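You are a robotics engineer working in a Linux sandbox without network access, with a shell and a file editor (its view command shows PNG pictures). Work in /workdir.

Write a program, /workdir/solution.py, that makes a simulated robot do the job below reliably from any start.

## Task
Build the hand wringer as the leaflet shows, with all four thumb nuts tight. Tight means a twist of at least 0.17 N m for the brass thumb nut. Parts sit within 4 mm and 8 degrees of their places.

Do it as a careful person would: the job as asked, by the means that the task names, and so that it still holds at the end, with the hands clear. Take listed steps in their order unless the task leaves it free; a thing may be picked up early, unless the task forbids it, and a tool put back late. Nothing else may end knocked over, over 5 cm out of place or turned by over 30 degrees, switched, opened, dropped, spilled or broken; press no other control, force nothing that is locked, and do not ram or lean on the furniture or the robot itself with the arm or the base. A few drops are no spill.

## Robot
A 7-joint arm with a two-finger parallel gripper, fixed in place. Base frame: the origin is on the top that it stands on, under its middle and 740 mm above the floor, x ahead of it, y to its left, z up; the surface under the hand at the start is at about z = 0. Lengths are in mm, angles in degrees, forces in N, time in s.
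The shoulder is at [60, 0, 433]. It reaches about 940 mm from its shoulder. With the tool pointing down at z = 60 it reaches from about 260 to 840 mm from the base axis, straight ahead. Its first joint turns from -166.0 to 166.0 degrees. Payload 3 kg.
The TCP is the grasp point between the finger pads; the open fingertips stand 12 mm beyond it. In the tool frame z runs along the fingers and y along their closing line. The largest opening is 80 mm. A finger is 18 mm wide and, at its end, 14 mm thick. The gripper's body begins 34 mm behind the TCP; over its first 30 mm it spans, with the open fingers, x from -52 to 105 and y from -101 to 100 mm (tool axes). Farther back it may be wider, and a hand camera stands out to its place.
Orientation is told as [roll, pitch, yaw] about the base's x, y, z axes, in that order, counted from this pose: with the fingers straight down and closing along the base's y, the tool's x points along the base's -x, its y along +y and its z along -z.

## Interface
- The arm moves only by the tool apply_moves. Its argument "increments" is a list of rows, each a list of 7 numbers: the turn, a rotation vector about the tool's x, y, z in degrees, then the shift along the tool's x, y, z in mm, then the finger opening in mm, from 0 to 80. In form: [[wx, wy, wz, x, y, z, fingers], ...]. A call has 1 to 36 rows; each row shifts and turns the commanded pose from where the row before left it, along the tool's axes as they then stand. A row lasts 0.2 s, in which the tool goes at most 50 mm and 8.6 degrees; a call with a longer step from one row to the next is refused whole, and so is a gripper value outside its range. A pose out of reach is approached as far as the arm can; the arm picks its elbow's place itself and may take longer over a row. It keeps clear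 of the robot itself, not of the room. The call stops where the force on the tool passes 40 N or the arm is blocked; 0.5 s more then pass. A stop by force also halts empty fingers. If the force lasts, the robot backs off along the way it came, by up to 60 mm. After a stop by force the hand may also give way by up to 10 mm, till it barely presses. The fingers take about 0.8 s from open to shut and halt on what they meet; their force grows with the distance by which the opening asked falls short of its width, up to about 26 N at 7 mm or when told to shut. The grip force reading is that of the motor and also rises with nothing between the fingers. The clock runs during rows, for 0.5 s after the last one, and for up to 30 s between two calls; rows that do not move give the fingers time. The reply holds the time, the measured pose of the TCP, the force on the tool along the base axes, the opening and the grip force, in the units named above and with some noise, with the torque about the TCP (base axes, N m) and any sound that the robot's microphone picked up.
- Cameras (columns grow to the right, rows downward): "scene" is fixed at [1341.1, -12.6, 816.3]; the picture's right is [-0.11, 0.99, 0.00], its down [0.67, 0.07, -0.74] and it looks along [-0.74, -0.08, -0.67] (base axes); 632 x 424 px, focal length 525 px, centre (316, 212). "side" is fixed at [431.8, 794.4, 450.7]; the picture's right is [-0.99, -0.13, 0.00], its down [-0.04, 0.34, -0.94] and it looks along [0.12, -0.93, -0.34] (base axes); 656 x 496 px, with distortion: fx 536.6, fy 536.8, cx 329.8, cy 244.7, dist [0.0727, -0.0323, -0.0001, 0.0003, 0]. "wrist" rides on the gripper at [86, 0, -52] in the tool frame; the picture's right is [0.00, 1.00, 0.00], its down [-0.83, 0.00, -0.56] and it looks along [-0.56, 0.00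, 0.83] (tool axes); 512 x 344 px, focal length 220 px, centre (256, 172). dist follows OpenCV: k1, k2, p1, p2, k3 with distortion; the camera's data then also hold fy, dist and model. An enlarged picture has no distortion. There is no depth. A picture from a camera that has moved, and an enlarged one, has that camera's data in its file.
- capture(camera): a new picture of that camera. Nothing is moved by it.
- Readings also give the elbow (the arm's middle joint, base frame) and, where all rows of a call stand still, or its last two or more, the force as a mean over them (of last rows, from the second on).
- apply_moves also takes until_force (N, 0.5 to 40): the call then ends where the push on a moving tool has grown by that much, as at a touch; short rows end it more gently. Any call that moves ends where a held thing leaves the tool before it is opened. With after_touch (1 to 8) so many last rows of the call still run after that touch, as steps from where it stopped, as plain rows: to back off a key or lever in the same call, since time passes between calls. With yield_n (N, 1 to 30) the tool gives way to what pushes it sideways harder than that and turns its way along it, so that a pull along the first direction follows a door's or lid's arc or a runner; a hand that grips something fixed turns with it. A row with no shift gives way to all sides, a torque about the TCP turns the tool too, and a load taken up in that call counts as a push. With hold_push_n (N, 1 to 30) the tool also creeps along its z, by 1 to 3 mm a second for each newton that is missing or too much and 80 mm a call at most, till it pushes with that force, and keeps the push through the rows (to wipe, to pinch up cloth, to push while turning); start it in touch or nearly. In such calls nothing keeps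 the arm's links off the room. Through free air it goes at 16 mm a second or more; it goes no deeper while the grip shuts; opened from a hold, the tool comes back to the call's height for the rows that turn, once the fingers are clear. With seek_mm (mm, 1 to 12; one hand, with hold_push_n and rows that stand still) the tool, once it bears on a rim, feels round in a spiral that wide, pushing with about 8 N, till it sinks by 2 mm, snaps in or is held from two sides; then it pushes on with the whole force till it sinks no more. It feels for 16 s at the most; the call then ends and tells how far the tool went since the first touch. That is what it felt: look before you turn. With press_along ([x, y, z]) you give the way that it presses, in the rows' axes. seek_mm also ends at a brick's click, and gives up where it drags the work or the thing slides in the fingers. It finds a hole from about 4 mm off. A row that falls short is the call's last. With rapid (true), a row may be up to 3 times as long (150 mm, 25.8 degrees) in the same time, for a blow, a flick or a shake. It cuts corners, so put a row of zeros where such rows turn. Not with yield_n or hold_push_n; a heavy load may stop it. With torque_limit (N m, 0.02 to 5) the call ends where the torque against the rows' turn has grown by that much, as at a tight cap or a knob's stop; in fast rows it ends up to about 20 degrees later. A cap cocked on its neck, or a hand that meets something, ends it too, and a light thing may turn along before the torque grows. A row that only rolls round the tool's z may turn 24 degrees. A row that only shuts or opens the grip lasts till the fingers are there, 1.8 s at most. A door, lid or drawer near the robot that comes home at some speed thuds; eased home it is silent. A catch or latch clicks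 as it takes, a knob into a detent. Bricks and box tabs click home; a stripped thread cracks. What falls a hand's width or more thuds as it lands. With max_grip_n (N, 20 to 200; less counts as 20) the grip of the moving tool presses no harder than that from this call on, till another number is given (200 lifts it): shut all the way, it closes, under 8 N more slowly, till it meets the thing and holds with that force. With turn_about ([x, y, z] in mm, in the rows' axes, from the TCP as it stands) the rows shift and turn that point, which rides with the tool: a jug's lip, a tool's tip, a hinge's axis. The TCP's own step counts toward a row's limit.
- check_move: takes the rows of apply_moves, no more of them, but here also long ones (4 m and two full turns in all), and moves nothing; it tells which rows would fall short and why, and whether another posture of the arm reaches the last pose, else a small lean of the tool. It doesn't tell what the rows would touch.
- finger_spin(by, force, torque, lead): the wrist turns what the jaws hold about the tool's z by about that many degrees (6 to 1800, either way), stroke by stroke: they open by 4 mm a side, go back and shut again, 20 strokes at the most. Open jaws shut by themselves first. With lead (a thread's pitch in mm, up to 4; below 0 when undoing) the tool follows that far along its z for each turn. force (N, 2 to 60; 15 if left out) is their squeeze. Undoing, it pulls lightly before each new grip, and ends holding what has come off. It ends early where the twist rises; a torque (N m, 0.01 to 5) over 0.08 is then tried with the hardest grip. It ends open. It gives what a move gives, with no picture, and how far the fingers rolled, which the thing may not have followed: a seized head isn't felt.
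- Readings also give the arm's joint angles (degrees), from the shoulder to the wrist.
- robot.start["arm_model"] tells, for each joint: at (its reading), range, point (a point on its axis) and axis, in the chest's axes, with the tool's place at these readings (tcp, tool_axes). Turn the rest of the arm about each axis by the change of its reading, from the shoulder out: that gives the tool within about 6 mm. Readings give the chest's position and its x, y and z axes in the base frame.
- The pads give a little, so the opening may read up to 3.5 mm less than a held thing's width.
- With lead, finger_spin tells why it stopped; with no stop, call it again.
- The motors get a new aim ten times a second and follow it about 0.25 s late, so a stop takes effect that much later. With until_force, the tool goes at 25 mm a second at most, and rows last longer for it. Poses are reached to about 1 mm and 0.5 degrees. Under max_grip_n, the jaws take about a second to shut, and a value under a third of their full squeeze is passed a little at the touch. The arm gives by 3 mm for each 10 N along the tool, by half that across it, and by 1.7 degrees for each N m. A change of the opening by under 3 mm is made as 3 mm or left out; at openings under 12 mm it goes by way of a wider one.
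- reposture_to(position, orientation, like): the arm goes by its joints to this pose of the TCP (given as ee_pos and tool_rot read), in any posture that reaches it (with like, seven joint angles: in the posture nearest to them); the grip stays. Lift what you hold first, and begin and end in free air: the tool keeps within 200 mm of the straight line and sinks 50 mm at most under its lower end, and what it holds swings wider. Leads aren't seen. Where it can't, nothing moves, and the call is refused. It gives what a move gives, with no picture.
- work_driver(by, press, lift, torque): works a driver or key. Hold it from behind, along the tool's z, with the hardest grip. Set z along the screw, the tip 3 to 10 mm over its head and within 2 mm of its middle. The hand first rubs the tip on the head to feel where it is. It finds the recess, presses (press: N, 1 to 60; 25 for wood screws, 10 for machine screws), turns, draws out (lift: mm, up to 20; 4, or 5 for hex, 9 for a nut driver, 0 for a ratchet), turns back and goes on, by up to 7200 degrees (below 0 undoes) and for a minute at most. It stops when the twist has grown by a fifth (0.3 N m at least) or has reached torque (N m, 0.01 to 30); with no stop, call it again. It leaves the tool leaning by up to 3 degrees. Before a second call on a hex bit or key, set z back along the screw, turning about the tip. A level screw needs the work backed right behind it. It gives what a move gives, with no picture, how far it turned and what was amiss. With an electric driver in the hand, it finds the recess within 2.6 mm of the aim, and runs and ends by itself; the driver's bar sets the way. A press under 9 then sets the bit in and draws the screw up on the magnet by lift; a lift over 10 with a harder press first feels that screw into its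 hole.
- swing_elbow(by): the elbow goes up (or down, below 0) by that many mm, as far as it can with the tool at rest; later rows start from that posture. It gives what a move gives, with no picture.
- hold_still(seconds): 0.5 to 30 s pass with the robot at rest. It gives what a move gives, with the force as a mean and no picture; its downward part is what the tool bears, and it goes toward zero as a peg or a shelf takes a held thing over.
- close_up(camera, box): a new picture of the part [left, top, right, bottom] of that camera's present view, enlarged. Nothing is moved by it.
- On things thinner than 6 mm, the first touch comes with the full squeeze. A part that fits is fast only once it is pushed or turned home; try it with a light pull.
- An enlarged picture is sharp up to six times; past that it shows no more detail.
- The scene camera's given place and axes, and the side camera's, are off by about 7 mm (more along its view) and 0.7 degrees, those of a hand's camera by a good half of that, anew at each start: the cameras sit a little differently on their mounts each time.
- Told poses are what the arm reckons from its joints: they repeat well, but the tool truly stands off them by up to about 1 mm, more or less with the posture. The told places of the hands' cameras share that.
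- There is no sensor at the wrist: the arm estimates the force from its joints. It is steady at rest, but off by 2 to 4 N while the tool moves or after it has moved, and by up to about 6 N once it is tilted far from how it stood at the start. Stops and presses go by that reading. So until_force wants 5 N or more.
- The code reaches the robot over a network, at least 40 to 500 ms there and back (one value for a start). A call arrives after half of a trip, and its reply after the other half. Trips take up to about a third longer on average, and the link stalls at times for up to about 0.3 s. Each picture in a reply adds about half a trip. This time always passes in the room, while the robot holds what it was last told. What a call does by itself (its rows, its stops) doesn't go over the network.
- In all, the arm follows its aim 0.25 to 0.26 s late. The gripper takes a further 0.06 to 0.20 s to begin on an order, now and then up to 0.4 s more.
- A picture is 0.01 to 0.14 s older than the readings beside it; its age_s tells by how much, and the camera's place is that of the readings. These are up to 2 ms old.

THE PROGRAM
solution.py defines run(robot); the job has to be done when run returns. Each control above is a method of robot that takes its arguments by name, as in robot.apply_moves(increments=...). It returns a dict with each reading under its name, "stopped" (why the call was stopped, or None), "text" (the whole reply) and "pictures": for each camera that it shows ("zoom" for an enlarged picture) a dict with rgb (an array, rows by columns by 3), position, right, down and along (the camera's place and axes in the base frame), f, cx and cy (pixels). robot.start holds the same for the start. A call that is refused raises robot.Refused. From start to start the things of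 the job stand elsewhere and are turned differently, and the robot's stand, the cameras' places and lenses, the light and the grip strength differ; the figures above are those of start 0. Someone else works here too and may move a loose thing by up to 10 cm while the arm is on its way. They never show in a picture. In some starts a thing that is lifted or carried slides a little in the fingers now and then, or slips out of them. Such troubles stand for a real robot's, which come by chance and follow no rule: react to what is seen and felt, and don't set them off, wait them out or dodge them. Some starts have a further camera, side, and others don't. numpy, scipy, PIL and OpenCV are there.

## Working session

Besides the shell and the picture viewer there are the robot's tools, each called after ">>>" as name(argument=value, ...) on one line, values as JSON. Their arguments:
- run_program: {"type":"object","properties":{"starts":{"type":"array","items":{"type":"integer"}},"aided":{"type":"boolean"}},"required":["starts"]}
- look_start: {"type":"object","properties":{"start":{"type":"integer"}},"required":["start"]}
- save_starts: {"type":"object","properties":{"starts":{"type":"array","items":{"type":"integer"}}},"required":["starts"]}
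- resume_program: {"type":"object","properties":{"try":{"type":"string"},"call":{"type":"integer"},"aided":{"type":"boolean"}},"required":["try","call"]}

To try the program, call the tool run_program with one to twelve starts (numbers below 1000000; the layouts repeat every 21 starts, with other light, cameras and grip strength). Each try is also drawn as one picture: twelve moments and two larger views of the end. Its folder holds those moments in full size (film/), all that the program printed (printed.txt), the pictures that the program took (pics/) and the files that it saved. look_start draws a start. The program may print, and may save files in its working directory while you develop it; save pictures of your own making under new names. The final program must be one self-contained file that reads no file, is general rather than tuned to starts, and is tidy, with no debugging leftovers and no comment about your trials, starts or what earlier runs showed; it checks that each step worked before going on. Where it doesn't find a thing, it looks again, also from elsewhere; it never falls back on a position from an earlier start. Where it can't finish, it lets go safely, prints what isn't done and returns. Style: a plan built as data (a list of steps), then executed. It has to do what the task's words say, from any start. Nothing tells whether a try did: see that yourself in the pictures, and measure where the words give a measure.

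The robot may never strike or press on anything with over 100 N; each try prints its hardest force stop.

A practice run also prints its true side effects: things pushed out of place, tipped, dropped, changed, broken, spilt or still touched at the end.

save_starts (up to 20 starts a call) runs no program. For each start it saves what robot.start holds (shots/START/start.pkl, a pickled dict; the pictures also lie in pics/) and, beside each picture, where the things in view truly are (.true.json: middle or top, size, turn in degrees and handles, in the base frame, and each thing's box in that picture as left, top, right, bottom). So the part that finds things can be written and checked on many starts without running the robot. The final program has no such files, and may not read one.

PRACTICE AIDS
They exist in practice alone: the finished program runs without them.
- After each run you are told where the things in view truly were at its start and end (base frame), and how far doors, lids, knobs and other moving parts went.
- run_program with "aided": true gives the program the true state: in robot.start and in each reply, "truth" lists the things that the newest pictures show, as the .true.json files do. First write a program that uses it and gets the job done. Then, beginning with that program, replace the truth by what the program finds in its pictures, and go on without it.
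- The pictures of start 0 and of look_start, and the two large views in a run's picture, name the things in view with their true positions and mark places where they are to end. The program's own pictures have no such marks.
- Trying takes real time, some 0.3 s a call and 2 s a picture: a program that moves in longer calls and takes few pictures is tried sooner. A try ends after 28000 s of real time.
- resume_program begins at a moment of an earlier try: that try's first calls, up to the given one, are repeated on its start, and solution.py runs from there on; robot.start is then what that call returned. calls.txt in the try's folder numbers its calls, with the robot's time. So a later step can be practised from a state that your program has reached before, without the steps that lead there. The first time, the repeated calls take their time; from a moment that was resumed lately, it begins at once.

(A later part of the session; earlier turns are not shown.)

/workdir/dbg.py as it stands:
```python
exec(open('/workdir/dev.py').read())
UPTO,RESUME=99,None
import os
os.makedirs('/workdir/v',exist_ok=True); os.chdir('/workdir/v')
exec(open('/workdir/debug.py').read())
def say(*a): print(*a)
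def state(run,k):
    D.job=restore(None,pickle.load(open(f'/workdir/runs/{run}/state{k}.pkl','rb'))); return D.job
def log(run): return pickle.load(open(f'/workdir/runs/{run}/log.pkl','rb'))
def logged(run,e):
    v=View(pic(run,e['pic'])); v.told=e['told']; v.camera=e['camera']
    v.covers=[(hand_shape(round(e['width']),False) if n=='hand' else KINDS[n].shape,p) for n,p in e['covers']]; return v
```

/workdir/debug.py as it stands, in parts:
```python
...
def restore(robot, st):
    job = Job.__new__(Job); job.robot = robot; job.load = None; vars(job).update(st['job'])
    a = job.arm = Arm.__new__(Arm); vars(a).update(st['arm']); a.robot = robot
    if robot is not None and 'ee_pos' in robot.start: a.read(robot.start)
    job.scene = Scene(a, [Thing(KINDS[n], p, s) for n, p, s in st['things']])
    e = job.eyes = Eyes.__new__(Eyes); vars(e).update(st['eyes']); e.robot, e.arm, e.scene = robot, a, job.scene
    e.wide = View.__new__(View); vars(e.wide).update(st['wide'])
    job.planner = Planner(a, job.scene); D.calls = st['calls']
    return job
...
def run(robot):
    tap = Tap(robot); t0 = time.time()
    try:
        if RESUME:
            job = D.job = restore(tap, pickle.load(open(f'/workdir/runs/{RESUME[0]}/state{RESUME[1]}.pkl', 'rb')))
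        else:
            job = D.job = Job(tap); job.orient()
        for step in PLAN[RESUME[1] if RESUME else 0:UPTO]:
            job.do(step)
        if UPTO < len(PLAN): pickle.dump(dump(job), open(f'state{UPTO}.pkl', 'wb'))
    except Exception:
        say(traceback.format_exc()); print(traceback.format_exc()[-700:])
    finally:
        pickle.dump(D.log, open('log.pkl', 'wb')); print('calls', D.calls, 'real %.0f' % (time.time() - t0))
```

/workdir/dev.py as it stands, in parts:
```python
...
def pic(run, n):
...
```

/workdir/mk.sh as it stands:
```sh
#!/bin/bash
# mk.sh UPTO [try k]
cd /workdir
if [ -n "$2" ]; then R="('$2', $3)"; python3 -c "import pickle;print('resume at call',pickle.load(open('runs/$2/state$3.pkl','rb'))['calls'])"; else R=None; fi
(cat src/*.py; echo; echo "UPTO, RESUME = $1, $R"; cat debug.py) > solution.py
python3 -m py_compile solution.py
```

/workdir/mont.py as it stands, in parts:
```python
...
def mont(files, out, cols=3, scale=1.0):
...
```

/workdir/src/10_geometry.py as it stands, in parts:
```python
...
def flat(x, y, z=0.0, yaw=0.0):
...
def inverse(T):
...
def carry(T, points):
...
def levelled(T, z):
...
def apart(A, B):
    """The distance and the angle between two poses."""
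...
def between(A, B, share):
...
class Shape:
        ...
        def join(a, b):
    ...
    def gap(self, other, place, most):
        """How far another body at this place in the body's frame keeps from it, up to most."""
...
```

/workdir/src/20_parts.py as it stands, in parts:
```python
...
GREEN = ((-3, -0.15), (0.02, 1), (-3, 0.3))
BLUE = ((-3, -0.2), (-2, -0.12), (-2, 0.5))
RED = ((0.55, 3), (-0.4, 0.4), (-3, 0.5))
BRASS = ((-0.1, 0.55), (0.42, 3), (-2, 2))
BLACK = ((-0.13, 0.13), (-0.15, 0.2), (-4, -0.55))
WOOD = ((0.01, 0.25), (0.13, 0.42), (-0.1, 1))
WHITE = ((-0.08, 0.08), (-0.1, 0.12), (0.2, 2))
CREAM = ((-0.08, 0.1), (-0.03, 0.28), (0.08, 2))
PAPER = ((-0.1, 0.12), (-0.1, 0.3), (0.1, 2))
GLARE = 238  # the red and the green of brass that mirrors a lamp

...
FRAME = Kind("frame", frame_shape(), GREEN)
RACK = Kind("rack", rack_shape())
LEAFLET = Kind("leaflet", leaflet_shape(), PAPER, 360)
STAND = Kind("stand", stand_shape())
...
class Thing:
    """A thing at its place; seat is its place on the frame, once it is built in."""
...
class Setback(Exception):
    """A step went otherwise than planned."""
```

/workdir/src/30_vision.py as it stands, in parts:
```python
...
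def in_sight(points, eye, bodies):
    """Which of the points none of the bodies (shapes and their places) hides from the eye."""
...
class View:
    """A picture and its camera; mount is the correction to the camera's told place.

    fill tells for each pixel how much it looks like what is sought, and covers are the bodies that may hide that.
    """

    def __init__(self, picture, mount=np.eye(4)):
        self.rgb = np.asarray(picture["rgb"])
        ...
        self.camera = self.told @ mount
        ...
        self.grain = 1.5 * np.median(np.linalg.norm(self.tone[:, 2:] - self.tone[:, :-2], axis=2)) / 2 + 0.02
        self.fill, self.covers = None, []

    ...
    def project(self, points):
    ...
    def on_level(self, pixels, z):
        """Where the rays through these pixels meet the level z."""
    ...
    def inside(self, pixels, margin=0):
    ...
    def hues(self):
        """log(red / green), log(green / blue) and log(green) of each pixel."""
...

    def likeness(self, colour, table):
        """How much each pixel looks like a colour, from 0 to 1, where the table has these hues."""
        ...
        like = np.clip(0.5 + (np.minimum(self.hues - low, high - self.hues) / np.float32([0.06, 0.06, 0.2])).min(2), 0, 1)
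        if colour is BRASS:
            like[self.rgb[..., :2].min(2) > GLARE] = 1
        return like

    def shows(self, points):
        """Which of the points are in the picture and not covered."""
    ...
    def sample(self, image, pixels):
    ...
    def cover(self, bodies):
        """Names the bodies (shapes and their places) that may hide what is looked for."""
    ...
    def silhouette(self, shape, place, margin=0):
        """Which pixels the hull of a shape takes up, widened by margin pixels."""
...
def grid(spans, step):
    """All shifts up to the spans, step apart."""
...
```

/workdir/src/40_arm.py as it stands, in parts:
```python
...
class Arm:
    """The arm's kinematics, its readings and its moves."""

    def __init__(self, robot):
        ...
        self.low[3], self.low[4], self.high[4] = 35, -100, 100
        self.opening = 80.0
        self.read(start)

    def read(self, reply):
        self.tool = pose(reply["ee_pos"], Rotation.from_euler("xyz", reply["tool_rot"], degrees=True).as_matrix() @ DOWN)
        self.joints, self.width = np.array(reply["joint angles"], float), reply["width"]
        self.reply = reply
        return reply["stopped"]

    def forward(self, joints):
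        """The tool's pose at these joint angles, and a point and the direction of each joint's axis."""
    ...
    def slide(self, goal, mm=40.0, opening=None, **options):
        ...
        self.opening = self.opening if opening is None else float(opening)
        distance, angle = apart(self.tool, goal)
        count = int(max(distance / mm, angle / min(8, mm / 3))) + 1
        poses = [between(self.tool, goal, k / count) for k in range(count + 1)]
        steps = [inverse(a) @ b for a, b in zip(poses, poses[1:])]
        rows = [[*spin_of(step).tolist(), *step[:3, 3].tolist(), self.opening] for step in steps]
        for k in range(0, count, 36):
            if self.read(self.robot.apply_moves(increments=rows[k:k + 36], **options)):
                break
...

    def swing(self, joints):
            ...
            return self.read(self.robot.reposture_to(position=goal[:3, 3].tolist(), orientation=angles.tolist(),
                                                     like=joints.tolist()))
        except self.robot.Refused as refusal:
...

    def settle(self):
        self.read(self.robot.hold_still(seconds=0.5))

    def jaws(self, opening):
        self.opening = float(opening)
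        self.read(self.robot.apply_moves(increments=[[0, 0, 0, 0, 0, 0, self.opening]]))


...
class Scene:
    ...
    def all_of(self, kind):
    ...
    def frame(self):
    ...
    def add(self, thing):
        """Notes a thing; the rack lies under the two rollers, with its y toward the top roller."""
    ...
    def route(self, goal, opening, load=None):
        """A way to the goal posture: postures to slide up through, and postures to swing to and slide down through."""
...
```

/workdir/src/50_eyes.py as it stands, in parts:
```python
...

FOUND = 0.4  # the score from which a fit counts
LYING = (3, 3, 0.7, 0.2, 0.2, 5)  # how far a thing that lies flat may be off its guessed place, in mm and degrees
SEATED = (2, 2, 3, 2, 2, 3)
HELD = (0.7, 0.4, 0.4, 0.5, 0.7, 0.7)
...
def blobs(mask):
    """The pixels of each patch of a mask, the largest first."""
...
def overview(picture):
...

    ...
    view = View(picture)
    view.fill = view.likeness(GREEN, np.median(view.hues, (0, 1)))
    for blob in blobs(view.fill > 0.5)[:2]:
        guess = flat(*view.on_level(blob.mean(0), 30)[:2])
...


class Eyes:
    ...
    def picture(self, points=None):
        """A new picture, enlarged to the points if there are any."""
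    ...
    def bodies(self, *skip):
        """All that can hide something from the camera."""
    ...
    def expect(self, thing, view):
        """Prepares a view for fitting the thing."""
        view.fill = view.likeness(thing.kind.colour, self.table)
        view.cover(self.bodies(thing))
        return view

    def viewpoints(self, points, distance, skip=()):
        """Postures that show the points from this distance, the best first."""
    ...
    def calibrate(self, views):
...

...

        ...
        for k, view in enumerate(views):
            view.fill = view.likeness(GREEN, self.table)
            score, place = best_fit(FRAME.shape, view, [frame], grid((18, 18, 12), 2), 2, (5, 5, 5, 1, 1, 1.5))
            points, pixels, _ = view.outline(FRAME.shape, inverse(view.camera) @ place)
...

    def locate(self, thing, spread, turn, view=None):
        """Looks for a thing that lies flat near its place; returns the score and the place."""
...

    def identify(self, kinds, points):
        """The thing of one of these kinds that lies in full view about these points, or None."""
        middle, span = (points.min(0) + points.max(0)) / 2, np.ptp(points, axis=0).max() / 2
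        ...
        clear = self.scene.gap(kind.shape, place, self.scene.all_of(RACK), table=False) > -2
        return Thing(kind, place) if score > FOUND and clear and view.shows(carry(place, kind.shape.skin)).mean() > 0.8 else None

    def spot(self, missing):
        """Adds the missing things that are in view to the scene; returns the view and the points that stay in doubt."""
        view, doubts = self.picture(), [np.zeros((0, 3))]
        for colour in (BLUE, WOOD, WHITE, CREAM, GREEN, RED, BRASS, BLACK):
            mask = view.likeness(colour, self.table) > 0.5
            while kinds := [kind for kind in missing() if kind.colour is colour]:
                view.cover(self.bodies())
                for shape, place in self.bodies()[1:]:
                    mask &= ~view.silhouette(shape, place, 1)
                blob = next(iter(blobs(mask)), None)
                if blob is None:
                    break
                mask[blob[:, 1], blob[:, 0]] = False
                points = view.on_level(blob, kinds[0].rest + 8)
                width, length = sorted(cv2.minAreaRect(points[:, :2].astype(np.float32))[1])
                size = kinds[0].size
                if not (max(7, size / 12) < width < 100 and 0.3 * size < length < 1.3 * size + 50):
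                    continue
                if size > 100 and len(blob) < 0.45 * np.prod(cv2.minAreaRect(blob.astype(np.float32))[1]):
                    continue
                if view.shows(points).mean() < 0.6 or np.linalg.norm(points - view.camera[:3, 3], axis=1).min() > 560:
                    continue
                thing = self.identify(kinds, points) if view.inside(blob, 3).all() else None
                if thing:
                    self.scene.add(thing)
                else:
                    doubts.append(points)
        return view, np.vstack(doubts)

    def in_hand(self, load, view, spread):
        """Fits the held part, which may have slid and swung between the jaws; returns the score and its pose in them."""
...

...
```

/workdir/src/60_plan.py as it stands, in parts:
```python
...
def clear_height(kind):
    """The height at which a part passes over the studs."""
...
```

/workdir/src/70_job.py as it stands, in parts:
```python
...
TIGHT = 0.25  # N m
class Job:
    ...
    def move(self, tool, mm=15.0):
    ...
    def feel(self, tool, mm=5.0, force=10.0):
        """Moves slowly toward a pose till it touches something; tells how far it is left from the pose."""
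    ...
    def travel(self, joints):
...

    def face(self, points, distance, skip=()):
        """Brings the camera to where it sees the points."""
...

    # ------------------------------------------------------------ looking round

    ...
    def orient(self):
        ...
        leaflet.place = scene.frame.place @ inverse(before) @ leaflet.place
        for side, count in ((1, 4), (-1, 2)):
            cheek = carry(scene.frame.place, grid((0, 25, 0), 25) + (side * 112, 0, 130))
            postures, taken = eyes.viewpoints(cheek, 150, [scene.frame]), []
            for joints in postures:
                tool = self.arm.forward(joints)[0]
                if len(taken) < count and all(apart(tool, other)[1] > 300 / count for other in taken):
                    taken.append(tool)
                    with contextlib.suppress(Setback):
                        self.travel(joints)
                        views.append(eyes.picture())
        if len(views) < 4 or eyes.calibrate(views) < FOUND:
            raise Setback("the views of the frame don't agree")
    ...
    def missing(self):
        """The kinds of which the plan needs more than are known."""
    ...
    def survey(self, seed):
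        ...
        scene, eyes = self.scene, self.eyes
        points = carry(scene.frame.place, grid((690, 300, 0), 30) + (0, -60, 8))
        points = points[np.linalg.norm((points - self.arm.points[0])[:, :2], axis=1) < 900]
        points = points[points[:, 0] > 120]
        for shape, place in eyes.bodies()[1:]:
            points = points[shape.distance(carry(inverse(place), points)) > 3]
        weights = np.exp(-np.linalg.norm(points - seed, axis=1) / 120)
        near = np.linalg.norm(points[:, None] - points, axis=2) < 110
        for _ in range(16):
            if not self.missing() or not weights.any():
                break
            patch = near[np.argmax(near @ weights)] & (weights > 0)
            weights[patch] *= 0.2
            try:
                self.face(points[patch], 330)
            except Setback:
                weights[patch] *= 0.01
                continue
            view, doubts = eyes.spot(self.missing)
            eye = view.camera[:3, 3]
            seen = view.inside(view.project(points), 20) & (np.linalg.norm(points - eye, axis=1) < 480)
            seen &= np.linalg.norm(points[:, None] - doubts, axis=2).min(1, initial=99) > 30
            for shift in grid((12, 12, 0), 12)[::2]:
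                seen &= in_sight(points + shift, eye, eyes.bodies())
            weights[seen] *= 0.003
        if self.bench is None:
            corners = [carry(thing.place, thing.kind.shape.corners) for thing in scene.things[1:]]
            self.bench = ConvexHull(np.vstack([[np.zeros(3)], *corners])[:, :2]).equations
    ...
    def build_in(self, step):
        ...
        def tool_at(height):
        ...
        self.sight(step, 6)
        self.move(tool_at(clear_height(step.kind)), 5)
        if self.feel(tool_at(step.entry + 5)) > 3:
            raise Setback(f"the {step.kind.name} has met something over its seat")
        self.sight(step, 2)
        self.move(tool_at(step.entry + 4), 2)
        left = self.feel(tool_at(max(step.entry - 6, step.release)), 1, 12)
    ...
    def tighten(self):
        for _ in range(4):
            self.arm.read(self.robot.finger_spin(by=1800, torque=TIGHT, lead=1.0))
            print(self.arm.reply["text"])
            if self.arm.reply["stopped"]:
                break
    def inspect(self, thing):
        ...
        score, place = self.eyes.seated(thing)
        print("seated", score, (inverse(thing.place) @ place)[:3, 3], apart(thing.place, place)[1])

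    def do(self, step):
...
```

```bash
cd /workdir; export OMP_NUM_THREADS=1 OPENBLAS_NUM_THREADS=1
cat > c2.py <<'E'
exec(open('/workdir/dbg.py').read())
R='012_start0'; job=state(R,1); F=job.scene.frame.place
P=carry(F,[(-200,110,0),(-420,-150,0),(-170,-110,0),(170,-110,0),(250,-200,0),(310,60,0),(170,110,0),(-480,50,0)])
for n in range(51):
    p=pic(R,n); v=View(p,job.eyes.mount); px=v.project(P); ok=v.inside(px,3)
    g=cv2.blur(v.hues[...,2],(5,5)); s=v.sample(g,px[None])[0]
    if ok.sum()>0: print(n,int(p['f']),'mean %.2f'%np.log(v.rgb.mean()+8),' '.join('%.2f'%a if o else '  - ' for a,o in zip(s,ok)))
E
python3 c2.py
```

```text
0 220 mean 4.83 4.87 5.10 5.03 4.82 4.51 4.19 4.87 5.00
1 220 mean 4.80   -    -  5.12 4.95 3.63 4.26 4.73   - 
2 220 mean 4.77   -    -  5.10 4.88 4.27   -  4.81   - 
3 220 mean 4.77   -    -    -  4.80 4.29 4.20 4.57   - 
4 220 mean 4.77 4.98   -    -  4.85   -  4.45 4.85   - 
5 220 mean 4.81 5.03   -  5.15 4.92   -    -  4.94   - 
6 220 mean 4.75 4.75   -  5.12   -    -    -    -  5.10
7 220 mean 4.92 4.98   -  5.13 4.92 4.33 4.34 4.95   - 
8 220 mean 4.89 4.30 5.22 5.14 4.94 4.24   -    -    - 
9 336 mean 4.80   -    -  5.06 4.84   -    -    -    - 
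10 374 mean 4.99   -    -  5.09   -    -    -    -    - 
11 1296 mean 4.85   -    -    -    -  4.15   -    -    - 
12 1296 mean 4.68   -    -    -  4.82   -    -    -    - 
14 1159 mean 4.85   -    -    -    -  4.19   -    -    - 
15 1296 mean 4.80   -    -    -  4.91   -    -    -    - 
20 1296 mean 5.10   -  5.21   -    -    -    -    -    - 
23 220 mean 4.85 4.96   -  4.97 4.91   -  4.29 4.93   - 
24 547 mean 4.74 4.94   -    -    -    -    -    -    - 
27 1296 mean 4.79   -    -    -    -    -  4.56   -    - 
28 1296 mean 4.73   -    -    -    -    -    -  4.94   - 
29 220 mean 4.83 5.04 5.25 5.17 4.88   -    -  5.03 5.17
30 268 mean 4.75 5.00   -  5.13 4.79   -    -  4.94   - 
31 220 mean 4.72   -    -    -  4.84 4.20 4.10 4.91   - 
32 294 mean 4.66   -    -    -  4.88 4.07 4.04 4.93   - 
33 220 mean 4.87   -  5.16 5.07 4.89 3.95   -    -    - 
34 220 mean 4.78 4.38   -    -  3.21 4.70 4.27 4.95   - 
35 220 mean 4.76   -    -  5.01 4.81 4.63 4.35   -    - 
36 220 mean 4.70 4.91   -    -  4.13 3.57 4.29 4.87   - 
37 311 mean 4.75 4.96   -    -  3.87   -    -  4.93   - 
38 220 mean 4.97 4.91   -  5.15 4.84 4.46   -    -    - 
39 220 mean 4.84   -    -    -  4.88 4.16 3.93 4.91   - 
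40 220 mean 4.84   -    -    -  4.92 3.76 4.24   -    - 
41 220 mean 4.84   -    -  5.09 4.89 4.29 4.31 3.00   - 
42 220 mean 4.78   -    -    -  4.90 4.76 4.31 4.89   - 
43 220 mean 4.94 4.99 5.18 5.10   -    -    -    -  5.11
44 235 mean 4.91 4.95 5.18 5.09   -    -    -    -  5.10
45 220 mean 4.91 4.72   -  5.05 4.67 4.21   -    -    - 
46 220 mean 4.85   -    -    -  4.94 4.10 4.41 4.96   - 
47 308 mean 4.80   -    -    -    -    -  4.37   -    - 
48 220 mean 5.01 2.96   -  3.11 4.93   -    -  4.84   - 
```

```bash
cd /workdir; export OMP_NUM_THREADS=1 OPENBLAS_NUM_THREADS=1; python3 - <<'E'
s=open('src/30_vision.py').read()
s=s.replace('''    fill tells for each pixel how much it looks like what is sought, and covers are the bodies that may hide that.
''','''    table holds the table's hues. fill tells for each pixel how much it looks like what is sought, and covers are
    the bodies that may hide that.
''')
s=s.replace("self.fill, self.covers = None, []","self.table, self.fill, self.covers = None, None, []")
a=s.index('    def likeness'); b=s.index('        if colour is BRASS')
s=s[:a]+'''    def gauge(self, table, bodies):
        """Finds how light the table, which has about these hues, is round each pixel; the bodies are left out."""
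        pixels = np.stack(np.meshgrid(*(np.arange(4, n, 8) for n in self.size)), -1)
        hues, free = self.hues[4::8, 4::8], np.ones(self.rgb.shape[:2], bool)
        for shape, place in bodies:
            free &= ~self.silhouette(shape, place, 3)
        free = free[4::8, 4::8] & (np.abs(hues[..., :2] - table[:2]) < 0.08).all(-1)
        nodes, samples = self.on_level(pixels[1::4, 1::4], 0), self.on_level(pixels[free], 0)
        lights = np.r_[hues[free][:, 2], table[2]]
        near = np.linalg.norm(nodes[..., None, :] - samples, axis=-1) < 100
        order = np.argsort(lights)
        sums = np.concatenate([near, np.full((*near.shape[:2], 1), 12)], -1)[..., order].cumsum(-1)
        light = lights[order][(sums < sums[..., -1:] / 2).sum(-1)].astype(np.float32)
        self.table = np.dstack(np.broadcast_arrays(*table[:2], cv2.resize(light, self.size.tolist()))).astype(np.float32)

    def likeness(self, colour):
        """How much each pixel looks like a colour, from 0 to 1."""
        (low, high), hues = np.array(colour, np.float32).T, self.hues - self.table
        like = np.clip(0.5 + (np.minimum(hues - low, high - hues) / np.float32([0.06, 0.06, 0.2])).min(2), 0, 1)
'''+s[b:]
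open('src/30_vision.py','w').write(s)

s=open('src/50_eyes.py').read()
s=s.replace("    view.fill = view.likeness(GREEN, np.median(view.hues, (0, 1)))\n","    view.table = np.median(view.hues, (0, 1))\n    view.fill = view.likeness(GREEN)\n")
s=s.replace('''            view.fill = view.likeness(GREEN, self.table)
''','''            view.gauge(self.table, [])
            view.fill = view.likeness(GREEN)
''')
s=s.replace('''        view.fill = view.likeness(thing.kind.colour, self.table)
''','''        if view.table is None:
            view.gauge(self.table, [(thing.kind.shape, thing.place), *self.bodies()[1:]])
        view.fill = view.likeness(thing.kind.colour)
''')
a=s.index('    def spot'); b=s.index('    def in_hand')
s=s[:a]+'''    def spot(self, missing):
        """Adds the missing things that are in view to the scene; returns the view and the points that stay in doubt."""
        view, doubts = self.picture(), [np.zeros((0, 3))]
        view.gauge(self.table, self.bodies()[1:])
        for colour in (BLUE, WOOD, WHITE, CREAM, GREEN, RED, BRASS, BLACK):
            mask = view.likeness(colour) > 0.5
            while kinds := [kind for kind in missing() if kind.colour is colour]:
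                view.cover(self.bodies())
                for shape, place in self.bodies()[1:]:
                    mask &= ~view.silhouette(shape, place, 1)
                blob = next(iter(blobs(mask)), None)
                if blob is None:
                    break
                mask[blob[:, 1], blob[:, 0]] = False
                points, size = view.on_level(blob, kinds[0].rest + 8), kinds[0].size
                width, length = sorted(cv2.minAreaRect(points[:, :2].astype(np.float32))[1])
                ragged = size > 100 and len(blob) < 0.45 * np.prod(cv2.minAreaRect(blob.astype(np.float32))[1])
                if ragged or not (7 < width < 100 and 0.25 * size < length < 1.3 * size + 50) or view.shows(points).mean() < 0.6:
                    continue
                whole = view.inside(blob, 3).all() and np.linalg.norm(points - view.camera[:3, 3], axis=1).min() < 560
                score, thing = self.identify(kinds, points) if whole else (FOUND, None)
                if thing:
                    self.scene.add(thing)
                elif score > 0.3:
                    doubts.append(points)
        return view, np.vstack(doubts)

'''+s[b:]
s=s.replace('''        """The thing of one of these kinds that lies in full view about these points, or None."""''','''        """The best score for a thing of these kinds about these points, and the thing if it lies there in full view."""''')
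s=s.replace('''        return Thing(kind, place) if score > FOUND and clear and view.shows(carry(place, kind.shape.skin)).mean() > 0.8 else None
''','''        whole = view.shows(carry(place, kind.shape.skin)).mean() > 0.8
        return score * clear, Thing(kind, place) if score > FOUND and clear and whole else None
''')
open('src/50_eyes.py','w').write(s)

s=open('src/40_arm.py').read()
s=s.replace('''    """The arm's kinematics, its readings and its moves."""''','''    """The arm's kinematics, its readings and its moves; aim is the pose that it was last told."""''')
s=s.replace('''        self.opening = 80.0
        self.read(start)

    def read(self, reply):
''','''        self.opening = 80.0
        self.read(start, np.eye(4))

    def read(self, reply, aim):
''')
s=s.replace('''        self.reply = reply
        return reply["stopped"]
''','''        distance, angle = apart(aim, self.tool)
        self.aim = self.tool if reply["stopped"] or distance > 1.5 or angle > 1 else aim
        self.reply = reply
        return reply["stopped"]
''')
s=s.replace('''        distance, angle = apart(self.tool, goal)
        count = int(max(distance / mm, angle / min(8, mm / 3))) + 1
        poses = [between(self.tool, goal, k / count) for k in range(count + 1)]
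''','''        distance, angle = apart(self.aim, goal)
        count = int(max(distance / mm, angle / min(8, mm / 3))) + 1
        poses = [between(self.aim, goal, k / count) for k in range(count + 1)]
''')
s=s.replace("rows[k:k + 36], **options)):","rows[k:k + 36], **options), poses[min(k + 36, count)]):")
s=s.replace("like=joints.tolist()))","like=joints.tolist()), goal)")
s=s.replace("self.read(self.robot.hold_still(seconds=0.5))","self.read(self.robot.hold_still(seconds=0.5), self.aim)")
s=s.replace("self.opening]]))","self.opening]]), self.aim)")
open('src/40_arm.py','w').write(s)

s=open('src/70_job.py').read()
a=s.index('    def face'); b=s.index('    # ------------------------------------------------------------ looking round')
s=s[:a]+'''    def face(self, points, distance, skip=(), unlike=()):
        """Brings the camera to where it sees the points, with the tool turned otherwise than in the poses unlike."""
        for farther in (0, 50, 100, 160):
            postures = [joints for joints in self.eyes.viewpoints(points, distance + farther, skip)
                        if all(apart(self.arm.forward(joints)[0], tool)[1] > 70 for tool in unlike)]
            for joints in postures[:3]:
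                if self.scene.route(joints, self.arm.width, self.load):
                    return self.travel(joints)
        raise Setback("the camera can't be brought there")

'''+s[b:]
a=s.index('        for side, count in'); b=s.index('        if len(views) < 4')
s=s[:a]+'''        for side, count in ((1, 4), (-1, 2)):
            cheek, taken = carry(scene.frame.place, grid((0, 25, 0), 25) + (side * 112, 0, 130)), []
            with contextlib.suppress(Setback):
                for _ in range(count):
                    self.face(cheek, 150, [scene.frame], taken)
                    taken.append(self.arm.tool)
                    views.append(eyes.picture())
'''+s[b:]
a=s.index('        points = carry(scene.frame.place, grid((690'); b=s.index('        if self.bench is None')
s=s[:a]+'''        points = carry(scene.frame.place, grid((690, 300, 0), 30) + (0, -60, 8))
        points = points[(np.linalg.norm((points - self.arm.points[0])[:, :2], axis=1) < 900) & (points[:, 0] > 120)]
        x, y, _ = carry(inverse(scene.all_of(LEAFLET)[0].place), points).T
        points = points[(np.abs(x) > 220) | (y < -5)]
        points = points[in_sight(points, np.array([600, 0, 5000]), eyes.bodies()[1:])]
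        weights, leads = np.exp(-np.linalg.norm(points - seed, axis=1) / 160), np.zeros(len(points), bool)
        near = np.linalg.norm(points[:, None] - points, axis=2) < 110
        for _ in range(16):
            if not self.missing():
                break
            patch = near[np.argmax(near @ (weights * np.where(leads, 100, 1)))]
            weights[patch] *= 0.2
            leads[patch] = False
            try:
                self.face(points[patch], 340)
            except Setback:
                weights[patch] *= 0.01
                continue
            view, doubts = eyes.spot(self.missing)
            doubted = np.linalg.norm(points[:, None] - doubts[::5], axis=2).min(1, initial=99) < 45
            seen = view.inside(view.project(points), 20) & (np.linalg.norm(points - view.camera[:3, 3], axis=1) < 500)
            for shift in grid((12, 12, 0), 12)[::2]:
                seen &= in_sight(points + shift, view.camera[:3, 3], eyes.bodies())
            weights[seen & ~doubted] *= 0.01
            leads |= doubted
'''+s[b:]
s=s.replace("self.arm.read(self.robot.finger_spin(by=1800, torque=TIGHT, lead=1.0))","self.arm.read(self.robot.finger_spin(by=1800, torque=TIGHT, lead=1.0), np.eye(4))")
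s=s.replace("            print(self.arm.reply[\"text\"])\n","")
s=s.replace('''        self.move(tool_at(clear_height(step.kind)), 5)
        if self.feel(tool_at(step.entry + 5)) > 3:''','''        self.move(tool_at(clear_height(step.kind) - 3), 5)
        if self.feel(tool_at(step.entry + 7)) > 3:''')
s=s.replace("self.move(tool_at(step.entry + 4), 2)","self.move(tool_at(step.entry + 3), 6)")
s=s.replace('''        print("seated", score, (inverse(thing.place) @ place)[:3, 3], apart(thing.place, place)[1])\n''','')
open('src/70_job.py','w').write(s)
s=open('debug.py').read()
s=s.replace("a.read(robot.start)","a.read(robot.start, a.aim)")
s=s.replace("print(traceback.format_exc()[-700:])","print(traceback.format_exc()[-300:])")
open('debug.py','w').write(s)
E
cat > c2.py <<'E'
exec(open('/workdir/dbg.py').read())
R='012_start0'; job=state(R,1); ims=[]
keep=[t for t in job.scene.things if t.kind in (FRAME,LEAFLET,STAND)]
for n in (8,31,33,36,40,44):
    p=pic(R,n); v=View(p,job.eyes.mount); t0=time.time(); v.gauge(job.eyes.table,[(t.kind.shape,t.place) for t in keep]); print(time.time()-t0); im=v.rgb[:,:,::-1].copy()
    for c,col in ((CREAM,(127,0,127)),(WHITE,(0,127,0)),(BLACK,(127,0,0))):
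        m=v.likeness(c)>0.5;  im[m]=im[m]*0.5+np.array(col)
    ims.append(im)
mont(ims,'a.png',3)
E
python3 c2.py
```

```text
0.04148983955383301
0.018135786056518555
0.013761520385742188
0.010352849960327148
0.016553163528442383
0.017999887466430664
```

View /workdir/v/a.png

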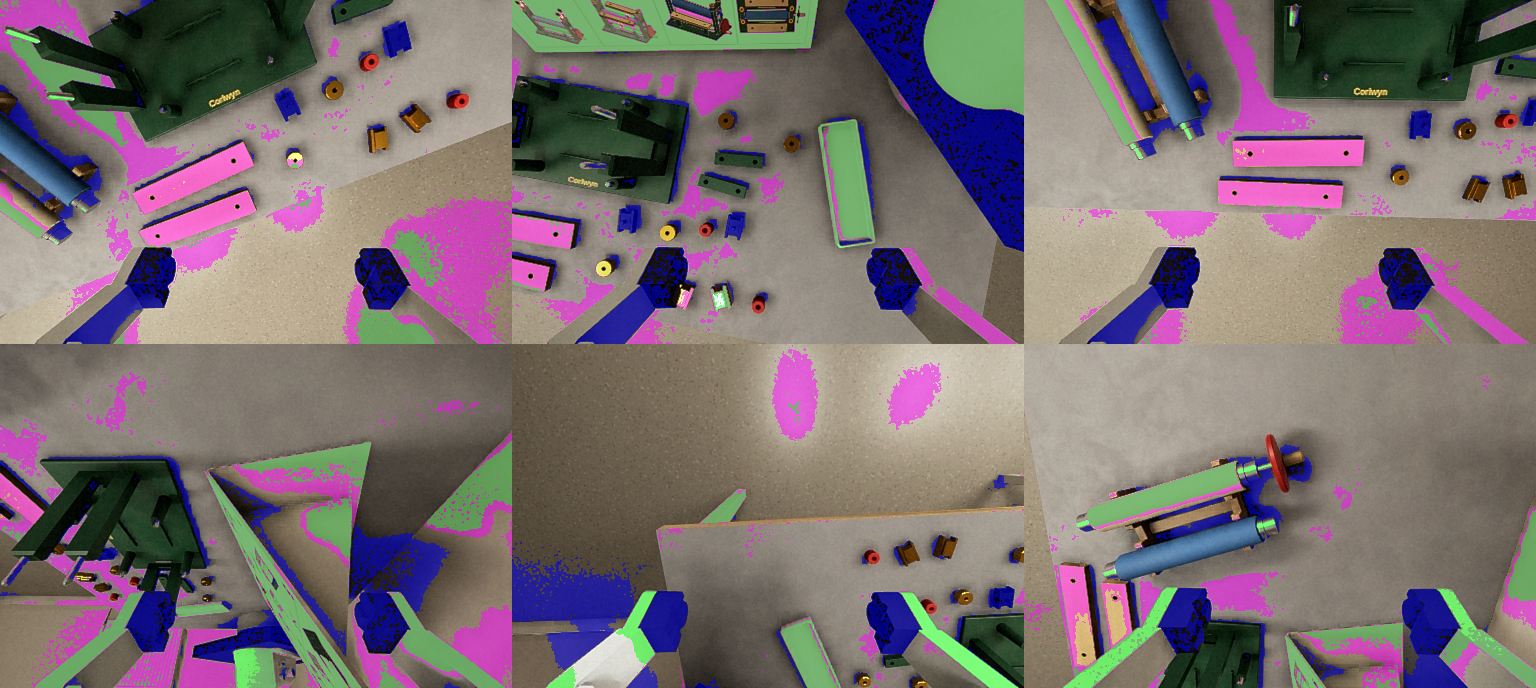

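```bash
cd /workdir; sed -i 's/^CREAM = .*/CREAM = ((-0.08, 0.1), (-0.03, 0.28), (0.17, 2))/' src/20_parts.py; ./mk.sh 99
```

```text
(no output)
```

>>> run_program(starts=[0], aided=true)

```text
start 0: the program ran to its end; ended at 172 s after 128 calls; force stops 0; side effects: none; picture: runs/014_start0/film.png
truly, at the start (base frame, mm): wringer frame middle [528.0, -207.0, 75.0], turned 136.0 degrees; drip tray middle [248.0, 60.0, 7.0], turned -115.0 degrees; crank roller middle [790.0, -441.0, 40.0], turned -113.0 degrees; top roller middle [735.0, -387.0, 40.0], turned -113.0 degrees; lower block middle [543.0, 64.0, 7.0], turned 124.0 degrees; upper block middle [551.0, -76.0, 11.0], turned 141.0 degrees; rubber buffer middle [460.0, 1.0, 8.0], turned 165.0 degrees; cheek yoke middle [404.0, -39.0, 5.0], turned -140.0 degrees; feed board middle [765.0, -137.0, 5.0], turned 134.0 degrees; lower block middle [498.0, 98.0, 7.0], turned 161.0 degrees; upper block middle [423.0, 21.0, 11.0], turned 136.0 degrees; rubber buffer middle [457.0, 137.0, 8.0], turned 136.0 degrees; cheek yoke middle [362.0, -58.0, 5.0], turned -129.0 degrees; feed board middle [702.0, -166.0, 5.0], turned 137.0 degrees; brass thumb nut middle [345.0, -117.0, 7.0], turned 149.0 degrees; brass thumb nut middle [283.0, -34.0, 7.0], turned 125.0 degrees
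truly, at the end (base frame, mm): wringer frame middle [528.0, -207.0, 75.0], turned 136.0 degrees; drip tray middle [248.0, 60.0, 7.0], turned -115.0 degrees; crank roller middle [790.0, -441.0, 40.0], turned -113.0 degrees; top roller middle [735.0, -387.0, 40.0], turned -113.0 degrees; lower block middle [543.0, 64.0, 7.0], turned 124.0 degrees; upper block middle [551.0, -76.0, 11.0], turned 141.0 degrees; rubber buffer middle [460.0, 1.0, 8.0], turned 165.0 degrees; cheek yoke middle [404.0, -39.0, 5.0], turned -140.0 degrees; feed board middle [765.0, -137.0, 5.0], turned 134.0 degrees; lower block middle [498.0, 98.0, 7.0], turned 161.0 degrees; upper block middle [423.0, 21.0, 11.0], turned 136.0 degrees; rubber buffer middle [457.0, 137.0, 8.0], turned 136.0 degrees; cheek yoke middle [362.0, -58.0, 5.0], turned -129.0 degrees; feed board middle [702.0, -166.0, 5.0], turned 137.0 degrees; brass thumb nut middle [345.0, -117.0, 7.0], turned 149.0 degrees; brass thumb nut middle [283.0, -34.0, 7.0], turned 125.0 degrees
return _do(self, step)
  File "solution.py", line 1721, in do
    self.grasp(self.make_room(step))
               ~~~~~~~~~~~~~~^^^^^^
  File "solution.py", line 1653, in make_room
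    raise Setback(f"the arm can't get at the {step.kind.name}")
<run_path>.Setback: the arm can't get at the drip tray

calls 128 real 168
```

```bash
cd /workdir/runs/014_start0; cut -c1-120 trace.txt | tail -n +21 | grep -v '^  ' | grep -v -E 'nut|block|buffer|yoke'| head -70;  python3 ../../mont.py /workdir/v/a.png 4 0.7 $(grep 'fit.*tray' trace.txt | awk '{printf "fits/%03d.jpg ",$3}')
```

```text
[24] STEP 0 drip tray at (0, 0)
[25]    reposture_to 0  t40 [633.6 -80.6 266. ] [ 0.2 20.  22.4] F [ 0.4 -1.   1.1] w 80.0   
[29] fit 11 feed board pic 9 score 0.94 at [ 704.16 -165.03   -0.16] yaw -43.0 d [ 0.63 -0.26 -0.16] [  0.02   0.01 -43.
[31] fit 12 feed board pic 10 score 0.74 at [ 766.72 -136.09    0.11] yaw -46.0 d [2.25 0.04 0.11] [  0.01  -0.01 -45.95
[54]    reposture_to 0  t65 [ 727.9 -391.1  265.9] [ 0.  20.1 61.3] F [ 0.4 -0.5  0.5] w 80.0   
[58] fit 26 top roller pic 23 score 0.77 at [ 736.47 -385.46   39.9 ] yaw 66.4 d [ 0.4  -0.64 -0.1 ] [-0.01  0.01 66.42]
[60] fit 27 drip tray pic 24 score 0.46 at [ 799.38 -423.14    0.14] yaw 66.6 d [-21.77 -13.72   0.14] [-0.02 -0.02 66.5
[62] fit 28 crank roller pic 25 score 0.29 at [ 703.99 -108.46   40.32] yaw 133.9 d [ 29.42 -57.06   0.32] [ -0.04   0.0
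[63]    reposture_to 0  t78 [335.4 -42.2 265.6] [-0.2 19.8 22.5] F [ 0.7 -0.5 -0.5] w 80.0   
[67] fit 29 crank roller pic 27 score 0.25 at [210.12 -16.41  40.06] yaw 55.8 d [-36.64 -60.82   0.06] [ 0.01 -0.01 55.8
[76]    reposture_to 0  t94 [ 737.5 -438.6  265.6] [-0.1 20.  88.6] F [ 0.2 -0.1  0.2] w 80.0   
[79]    reposture_to 0  t98 [ 741.8 -183.9  265.9] [ -0.2  19.9 106.6] F [ 0.2 -0.9  0.2] w 80.0   
[82]    reposture_to 0  t102 [459.    4.1 265.6] [ 0.  20.2 93.8] F [ 0.7 -0.5  0.3] w 80.0   
[86] fit 34 crank roller pic 35 score 0.21 at [291.73  99.84  39.97] yaw -97.0 d [17.41 58.09 -0.03] [  0.05   0.05 -96.
[87]    reposture_to 0  t110 [ 730.8 -182.4  265.3] [ 0.3 19.8 76.6] F [ 0.2 -0.6  1.3] w 80.0   
[91] fit 35 crank roller pic 37 score 0.09 at [933.55  93.31  39.93] yaw -54.4 d [-38.78  49.83  -0.07] [ -0.    -0.   -
[92]    reposture_to 0  t118 [ 304.8 -140.   265.4] [ 0.2 20.   1.6] F [ 1.1 -0.4 -0.2] w 80.0   
[96] fit 36 crank roller pic 39 score 0.25 at [203.65 -29.12  39.54] yaw 56.1 d [-39.13 -61.97  -0.46] [-0.03  0.06 56.0
[97]    reposture_to 0  t126 [324.  343.4 265.7] [ 0.  20.1 83.3] F [ 2.1 -0.8 -0.1] w 80.0   
[101] fit 37 crank roller pic 41 score 0.09 at [391.46 312.36  39.78] yaw -39.9 d [-16.93  -3.93  -0.22] [ -0.01  -0.02 
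[102]    reposture_to 0  t134 [569.  -20.9 266. ] [ 0.1 19.9 28.5] F [-0.2  0.3  0.9] w 80.0   
[105]    reposture_to 0  t138 [ 402.8 -252.8  265.1] [-0.2 20.  -5.6] F [1.4 0.3 0.3] w 80.0   
[108]    reposture_to 0  t142 [375.8   8.5 262.8] [-0.1 35.1 26.1] F [ 0.3 -1.1  1.5] w 80.0   
[112] fit 38 crank roller pic 45 score 0.27 at [292.1  108.21  40.12] yaw -113.8 d [33.47 58.25  0.12] [   0.05    0.03 
[113]    reposture_to 0  t150 [ 650.7 -564.   265.9] [-0.1 20.  77.7] F [ 0.9 -0.5  0.4] w 80.0   
[117] fit 39 crank roller pic 47 score 0.17 at [ 366.79 -451.4    40.09] yaw -42.3 d [-51.94  59.68   0.09] [ -0.01  -0.
[118]    reposture_to 0  t157 [ 783.3 -269.4  266.6] [  0.1  20.1 101.2] F [ 0.8 -0.2 -0.6] w 80.0   
[121]    reposture_to 0  t162 [470.8  28.6 265.6] [-0.2 19.9 66.4] F [0.9 0.  0.5] w 80.0   
[125] fit 40 crank roller pic 50 score 0.27 at [313.2  106.07  40.12] yaw -116.2 d [40.87 56.22  0.12] [   0.08    0.05 
[126]    reposture_to 0  t171 [ 759.4 -417.   265.5] [-0.1 19.8 90.5] F [ 1.2 -0.7 -0.2] w 80.0   
[128] SETBACK the arm can't get at the drip tray
[128] Traceback (most recent call last):
<run_path>.Setback: the arm can't get at the drip tray
```

View /workdir/v/a.png

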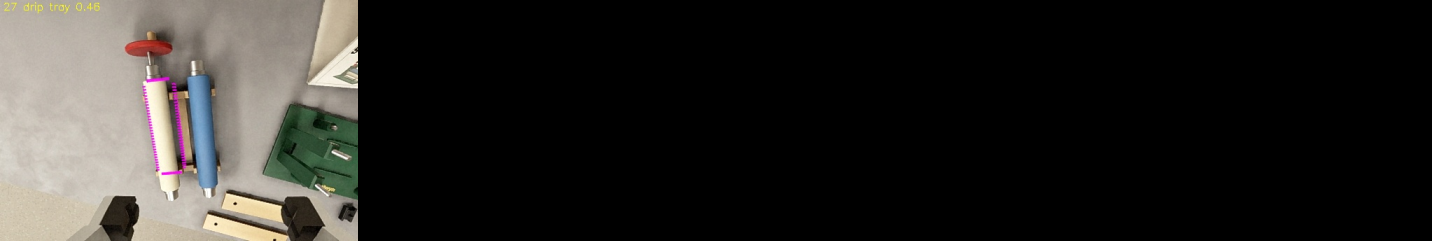

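```bash
cd /workdir; python3 - <<'E'
s=open('src/20_parts.py').read()
s=s.replace("WHITE = ((-0.08, 0.08), (-0.1, 0.12), (0.2, 2))\nCREAM = ((-0.08, 0.1), (-0.03, 0.28), (0.17, 2))\nPAPER = ((-0.1, 0.12), (-0.1, 0.3), (0.1, 2))\n","PALE = ((-0.09, 0.1), (-0.1, 0.26), (0.18, 2))\n")
for c in ('WHITE','CREAM','PAPER'): s=s.replace(c,'PALE')
open('src/20_parts.py','w').write(s)
s=open('src/50_eyes.py').read()
s=s.replace("FOUND = 0.4  # the score from which a fit counts\n","FOUND = 0.4  # the score from which a fit counts\nSURE = 0.55  # the same, for a thing that may be anywhere\n")
a=s.index('    def identify'); b=s.index('    def spot')
s=s[:a]+'''    def identify(self, kinds, overall, blob):
        """The best score for one of these kinds at a blob of a picture, and the thing if it lies there in full view."""
        patches = [overall.on_level(blob, kind.rest + 8) for kind in kinds]
        middles = [(points.min(0) + points.max(0)) / 2 for points in patches]
        span, size = np.ptp(patches[0], axis=0).max() / 2, max(kind.size for kind in kinds)
        view = self.picture(middles[0] + grid((1, 1, 0), 1) * (span + 0.25 * size + 6))
        fits = [(*self.locate(Thing(kind, flat(x, y, kind.rest)), max(8, 0.2 * kind.size, span - 0.4 * kind.size), 180, view), kind)
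                for kind, (x, y, _) in zip(kinds, middles)]
        score, place, kind = max(fits, key=lambda fit: fit[0])
        place = levelled(place, kind.rest)
        clear = self.scene.gap(kind.shape, place, self.scene.all_of(RACK), table=False) > -2
        whole = view.shows(carry(place, kind.shape.skin)).mean() > 0.8
        return score * clear, Thing(kind, place) if score > SURE and clear and whole else None

'''+s[b:]
s=s.replace("(BLUE, WOOD, WHITE, CREAM, GREEN","(BLUE, WOOD, PALE, GREEN")
s=s.replace("self.identify(kinds, points) if whole","self.identify(kinds, view, blob) if whole")
open('src/50_eyes.py','w').write(s)
E
./mk.sh 99
```

```text
(no output)
```

>>> run_program(starts=[0], aided=true)

```text
start 0: the program ran to its end; ended at 198 s after 137 calls; force stops 0; side effects: wr seat1 is still touched; picture: runs/015_start0/film.png
truly, at the start (base frame, mm): wringer frame middle [528.0, -207.0, 75.0], turned 136.0 degrees; drip tray middle [248.0, 60.0, 7.0], turned -115.0 degrees; crank roller middle [790.0, -441.0, 40.0], turned -113.0 degrees; top roller middle [735.0, -387.0, 40.0], turned -113.0 degrees; lower block middle [543.0, 64.0, 7.0], turned 124.0 degrees; upper block middle [551.0, -76.0, 11.0], turned 141.0 degrees; rubber buffer middle [460.0, 1.0, 8.0], turned 165.0 degrees; cheek yoke middle [404.0, -39.0, 5.0], turned -140.0 degrees; feed board middle [765.0, -137.0, 5.0], turned 134.0 degrees; lower block middle [498.0, 98.0, 7.0], turned 161.0 degrees; upper block middle [423.0, 21.0, 11.0], turned 136.0 degrees; rubber buffer middle [457.0, 137.0, 8.0], turned 136.0 degrees; cheek yoke middle [362.0, -58.0, 5.0], turned -129.0 degrees; feed board middle [702.0, -166.0, 5.0], turned 137.0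 degrees; brass thumb nut middle [345.0, -117.0, 7.0], turned 149.0 degrees; brass thumb nut middle [283.0, -34.0, 7.0], turned 125.0 degrees
truly, at the end (base frame, mm): wringer frame middle [528.0, -207.0, 75.0], turned 136.0 degrees; drip tray middle [528.0, -207.0, 17.0], turned 136.0 degrees; crank roller middle [790.0, -441.0, 40.0], turned -113.0 degrees; top roller middle [735.0, -387.0, 40.0], turned -113.0 degrees; lower block middle [608.0, -286.0, 27.0], turned 136.0 degrees; upper block middle [551.0, -76.0, 11.0], turned 141.0 degrees; rubber buffer middle [460.0, 1.0, 8.0], turned 165.0 degrees; cheek yoke middle [404.0, -39.0, 5.0], turned -140.0 degrees; feed board middle [765.0, -137.0, 5.0], turned 134.0 degrees; lower block middle [498.0, 97.0, 37.0], turned 160.0 degrees; upper block middle [423.0, 21.0, 11.0], turned 136.0 degrees; rubber buffer middle [457.0, 137.0, 8.0], turned 136.0 degrees; cheek yoke middle [362.0, -58.0, 5.0], turned -129.0 degrees; feed board middle [702.0, -166.0, 5.0], turned 137.0 degrees; brass thumb nut middle [345.0, -117.0, 7.0], turned 149.0 degrees; brass thumb nut middle [283.0, -34.0, 7.0], turned 125.0 degrees
return _do(self, step)
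  File "solution.py", line 1723, in do
    self.build_in(step)
    ~~~~~~~~~~~~~^^^^^^
  File "solution.py", line 1682, in build_in
    raise Setback(f"the {step.kind.name} can't be built in with this grip")
<run_path>.Setback: the lower block can't be built in with this grip

calls 137 real 190
```

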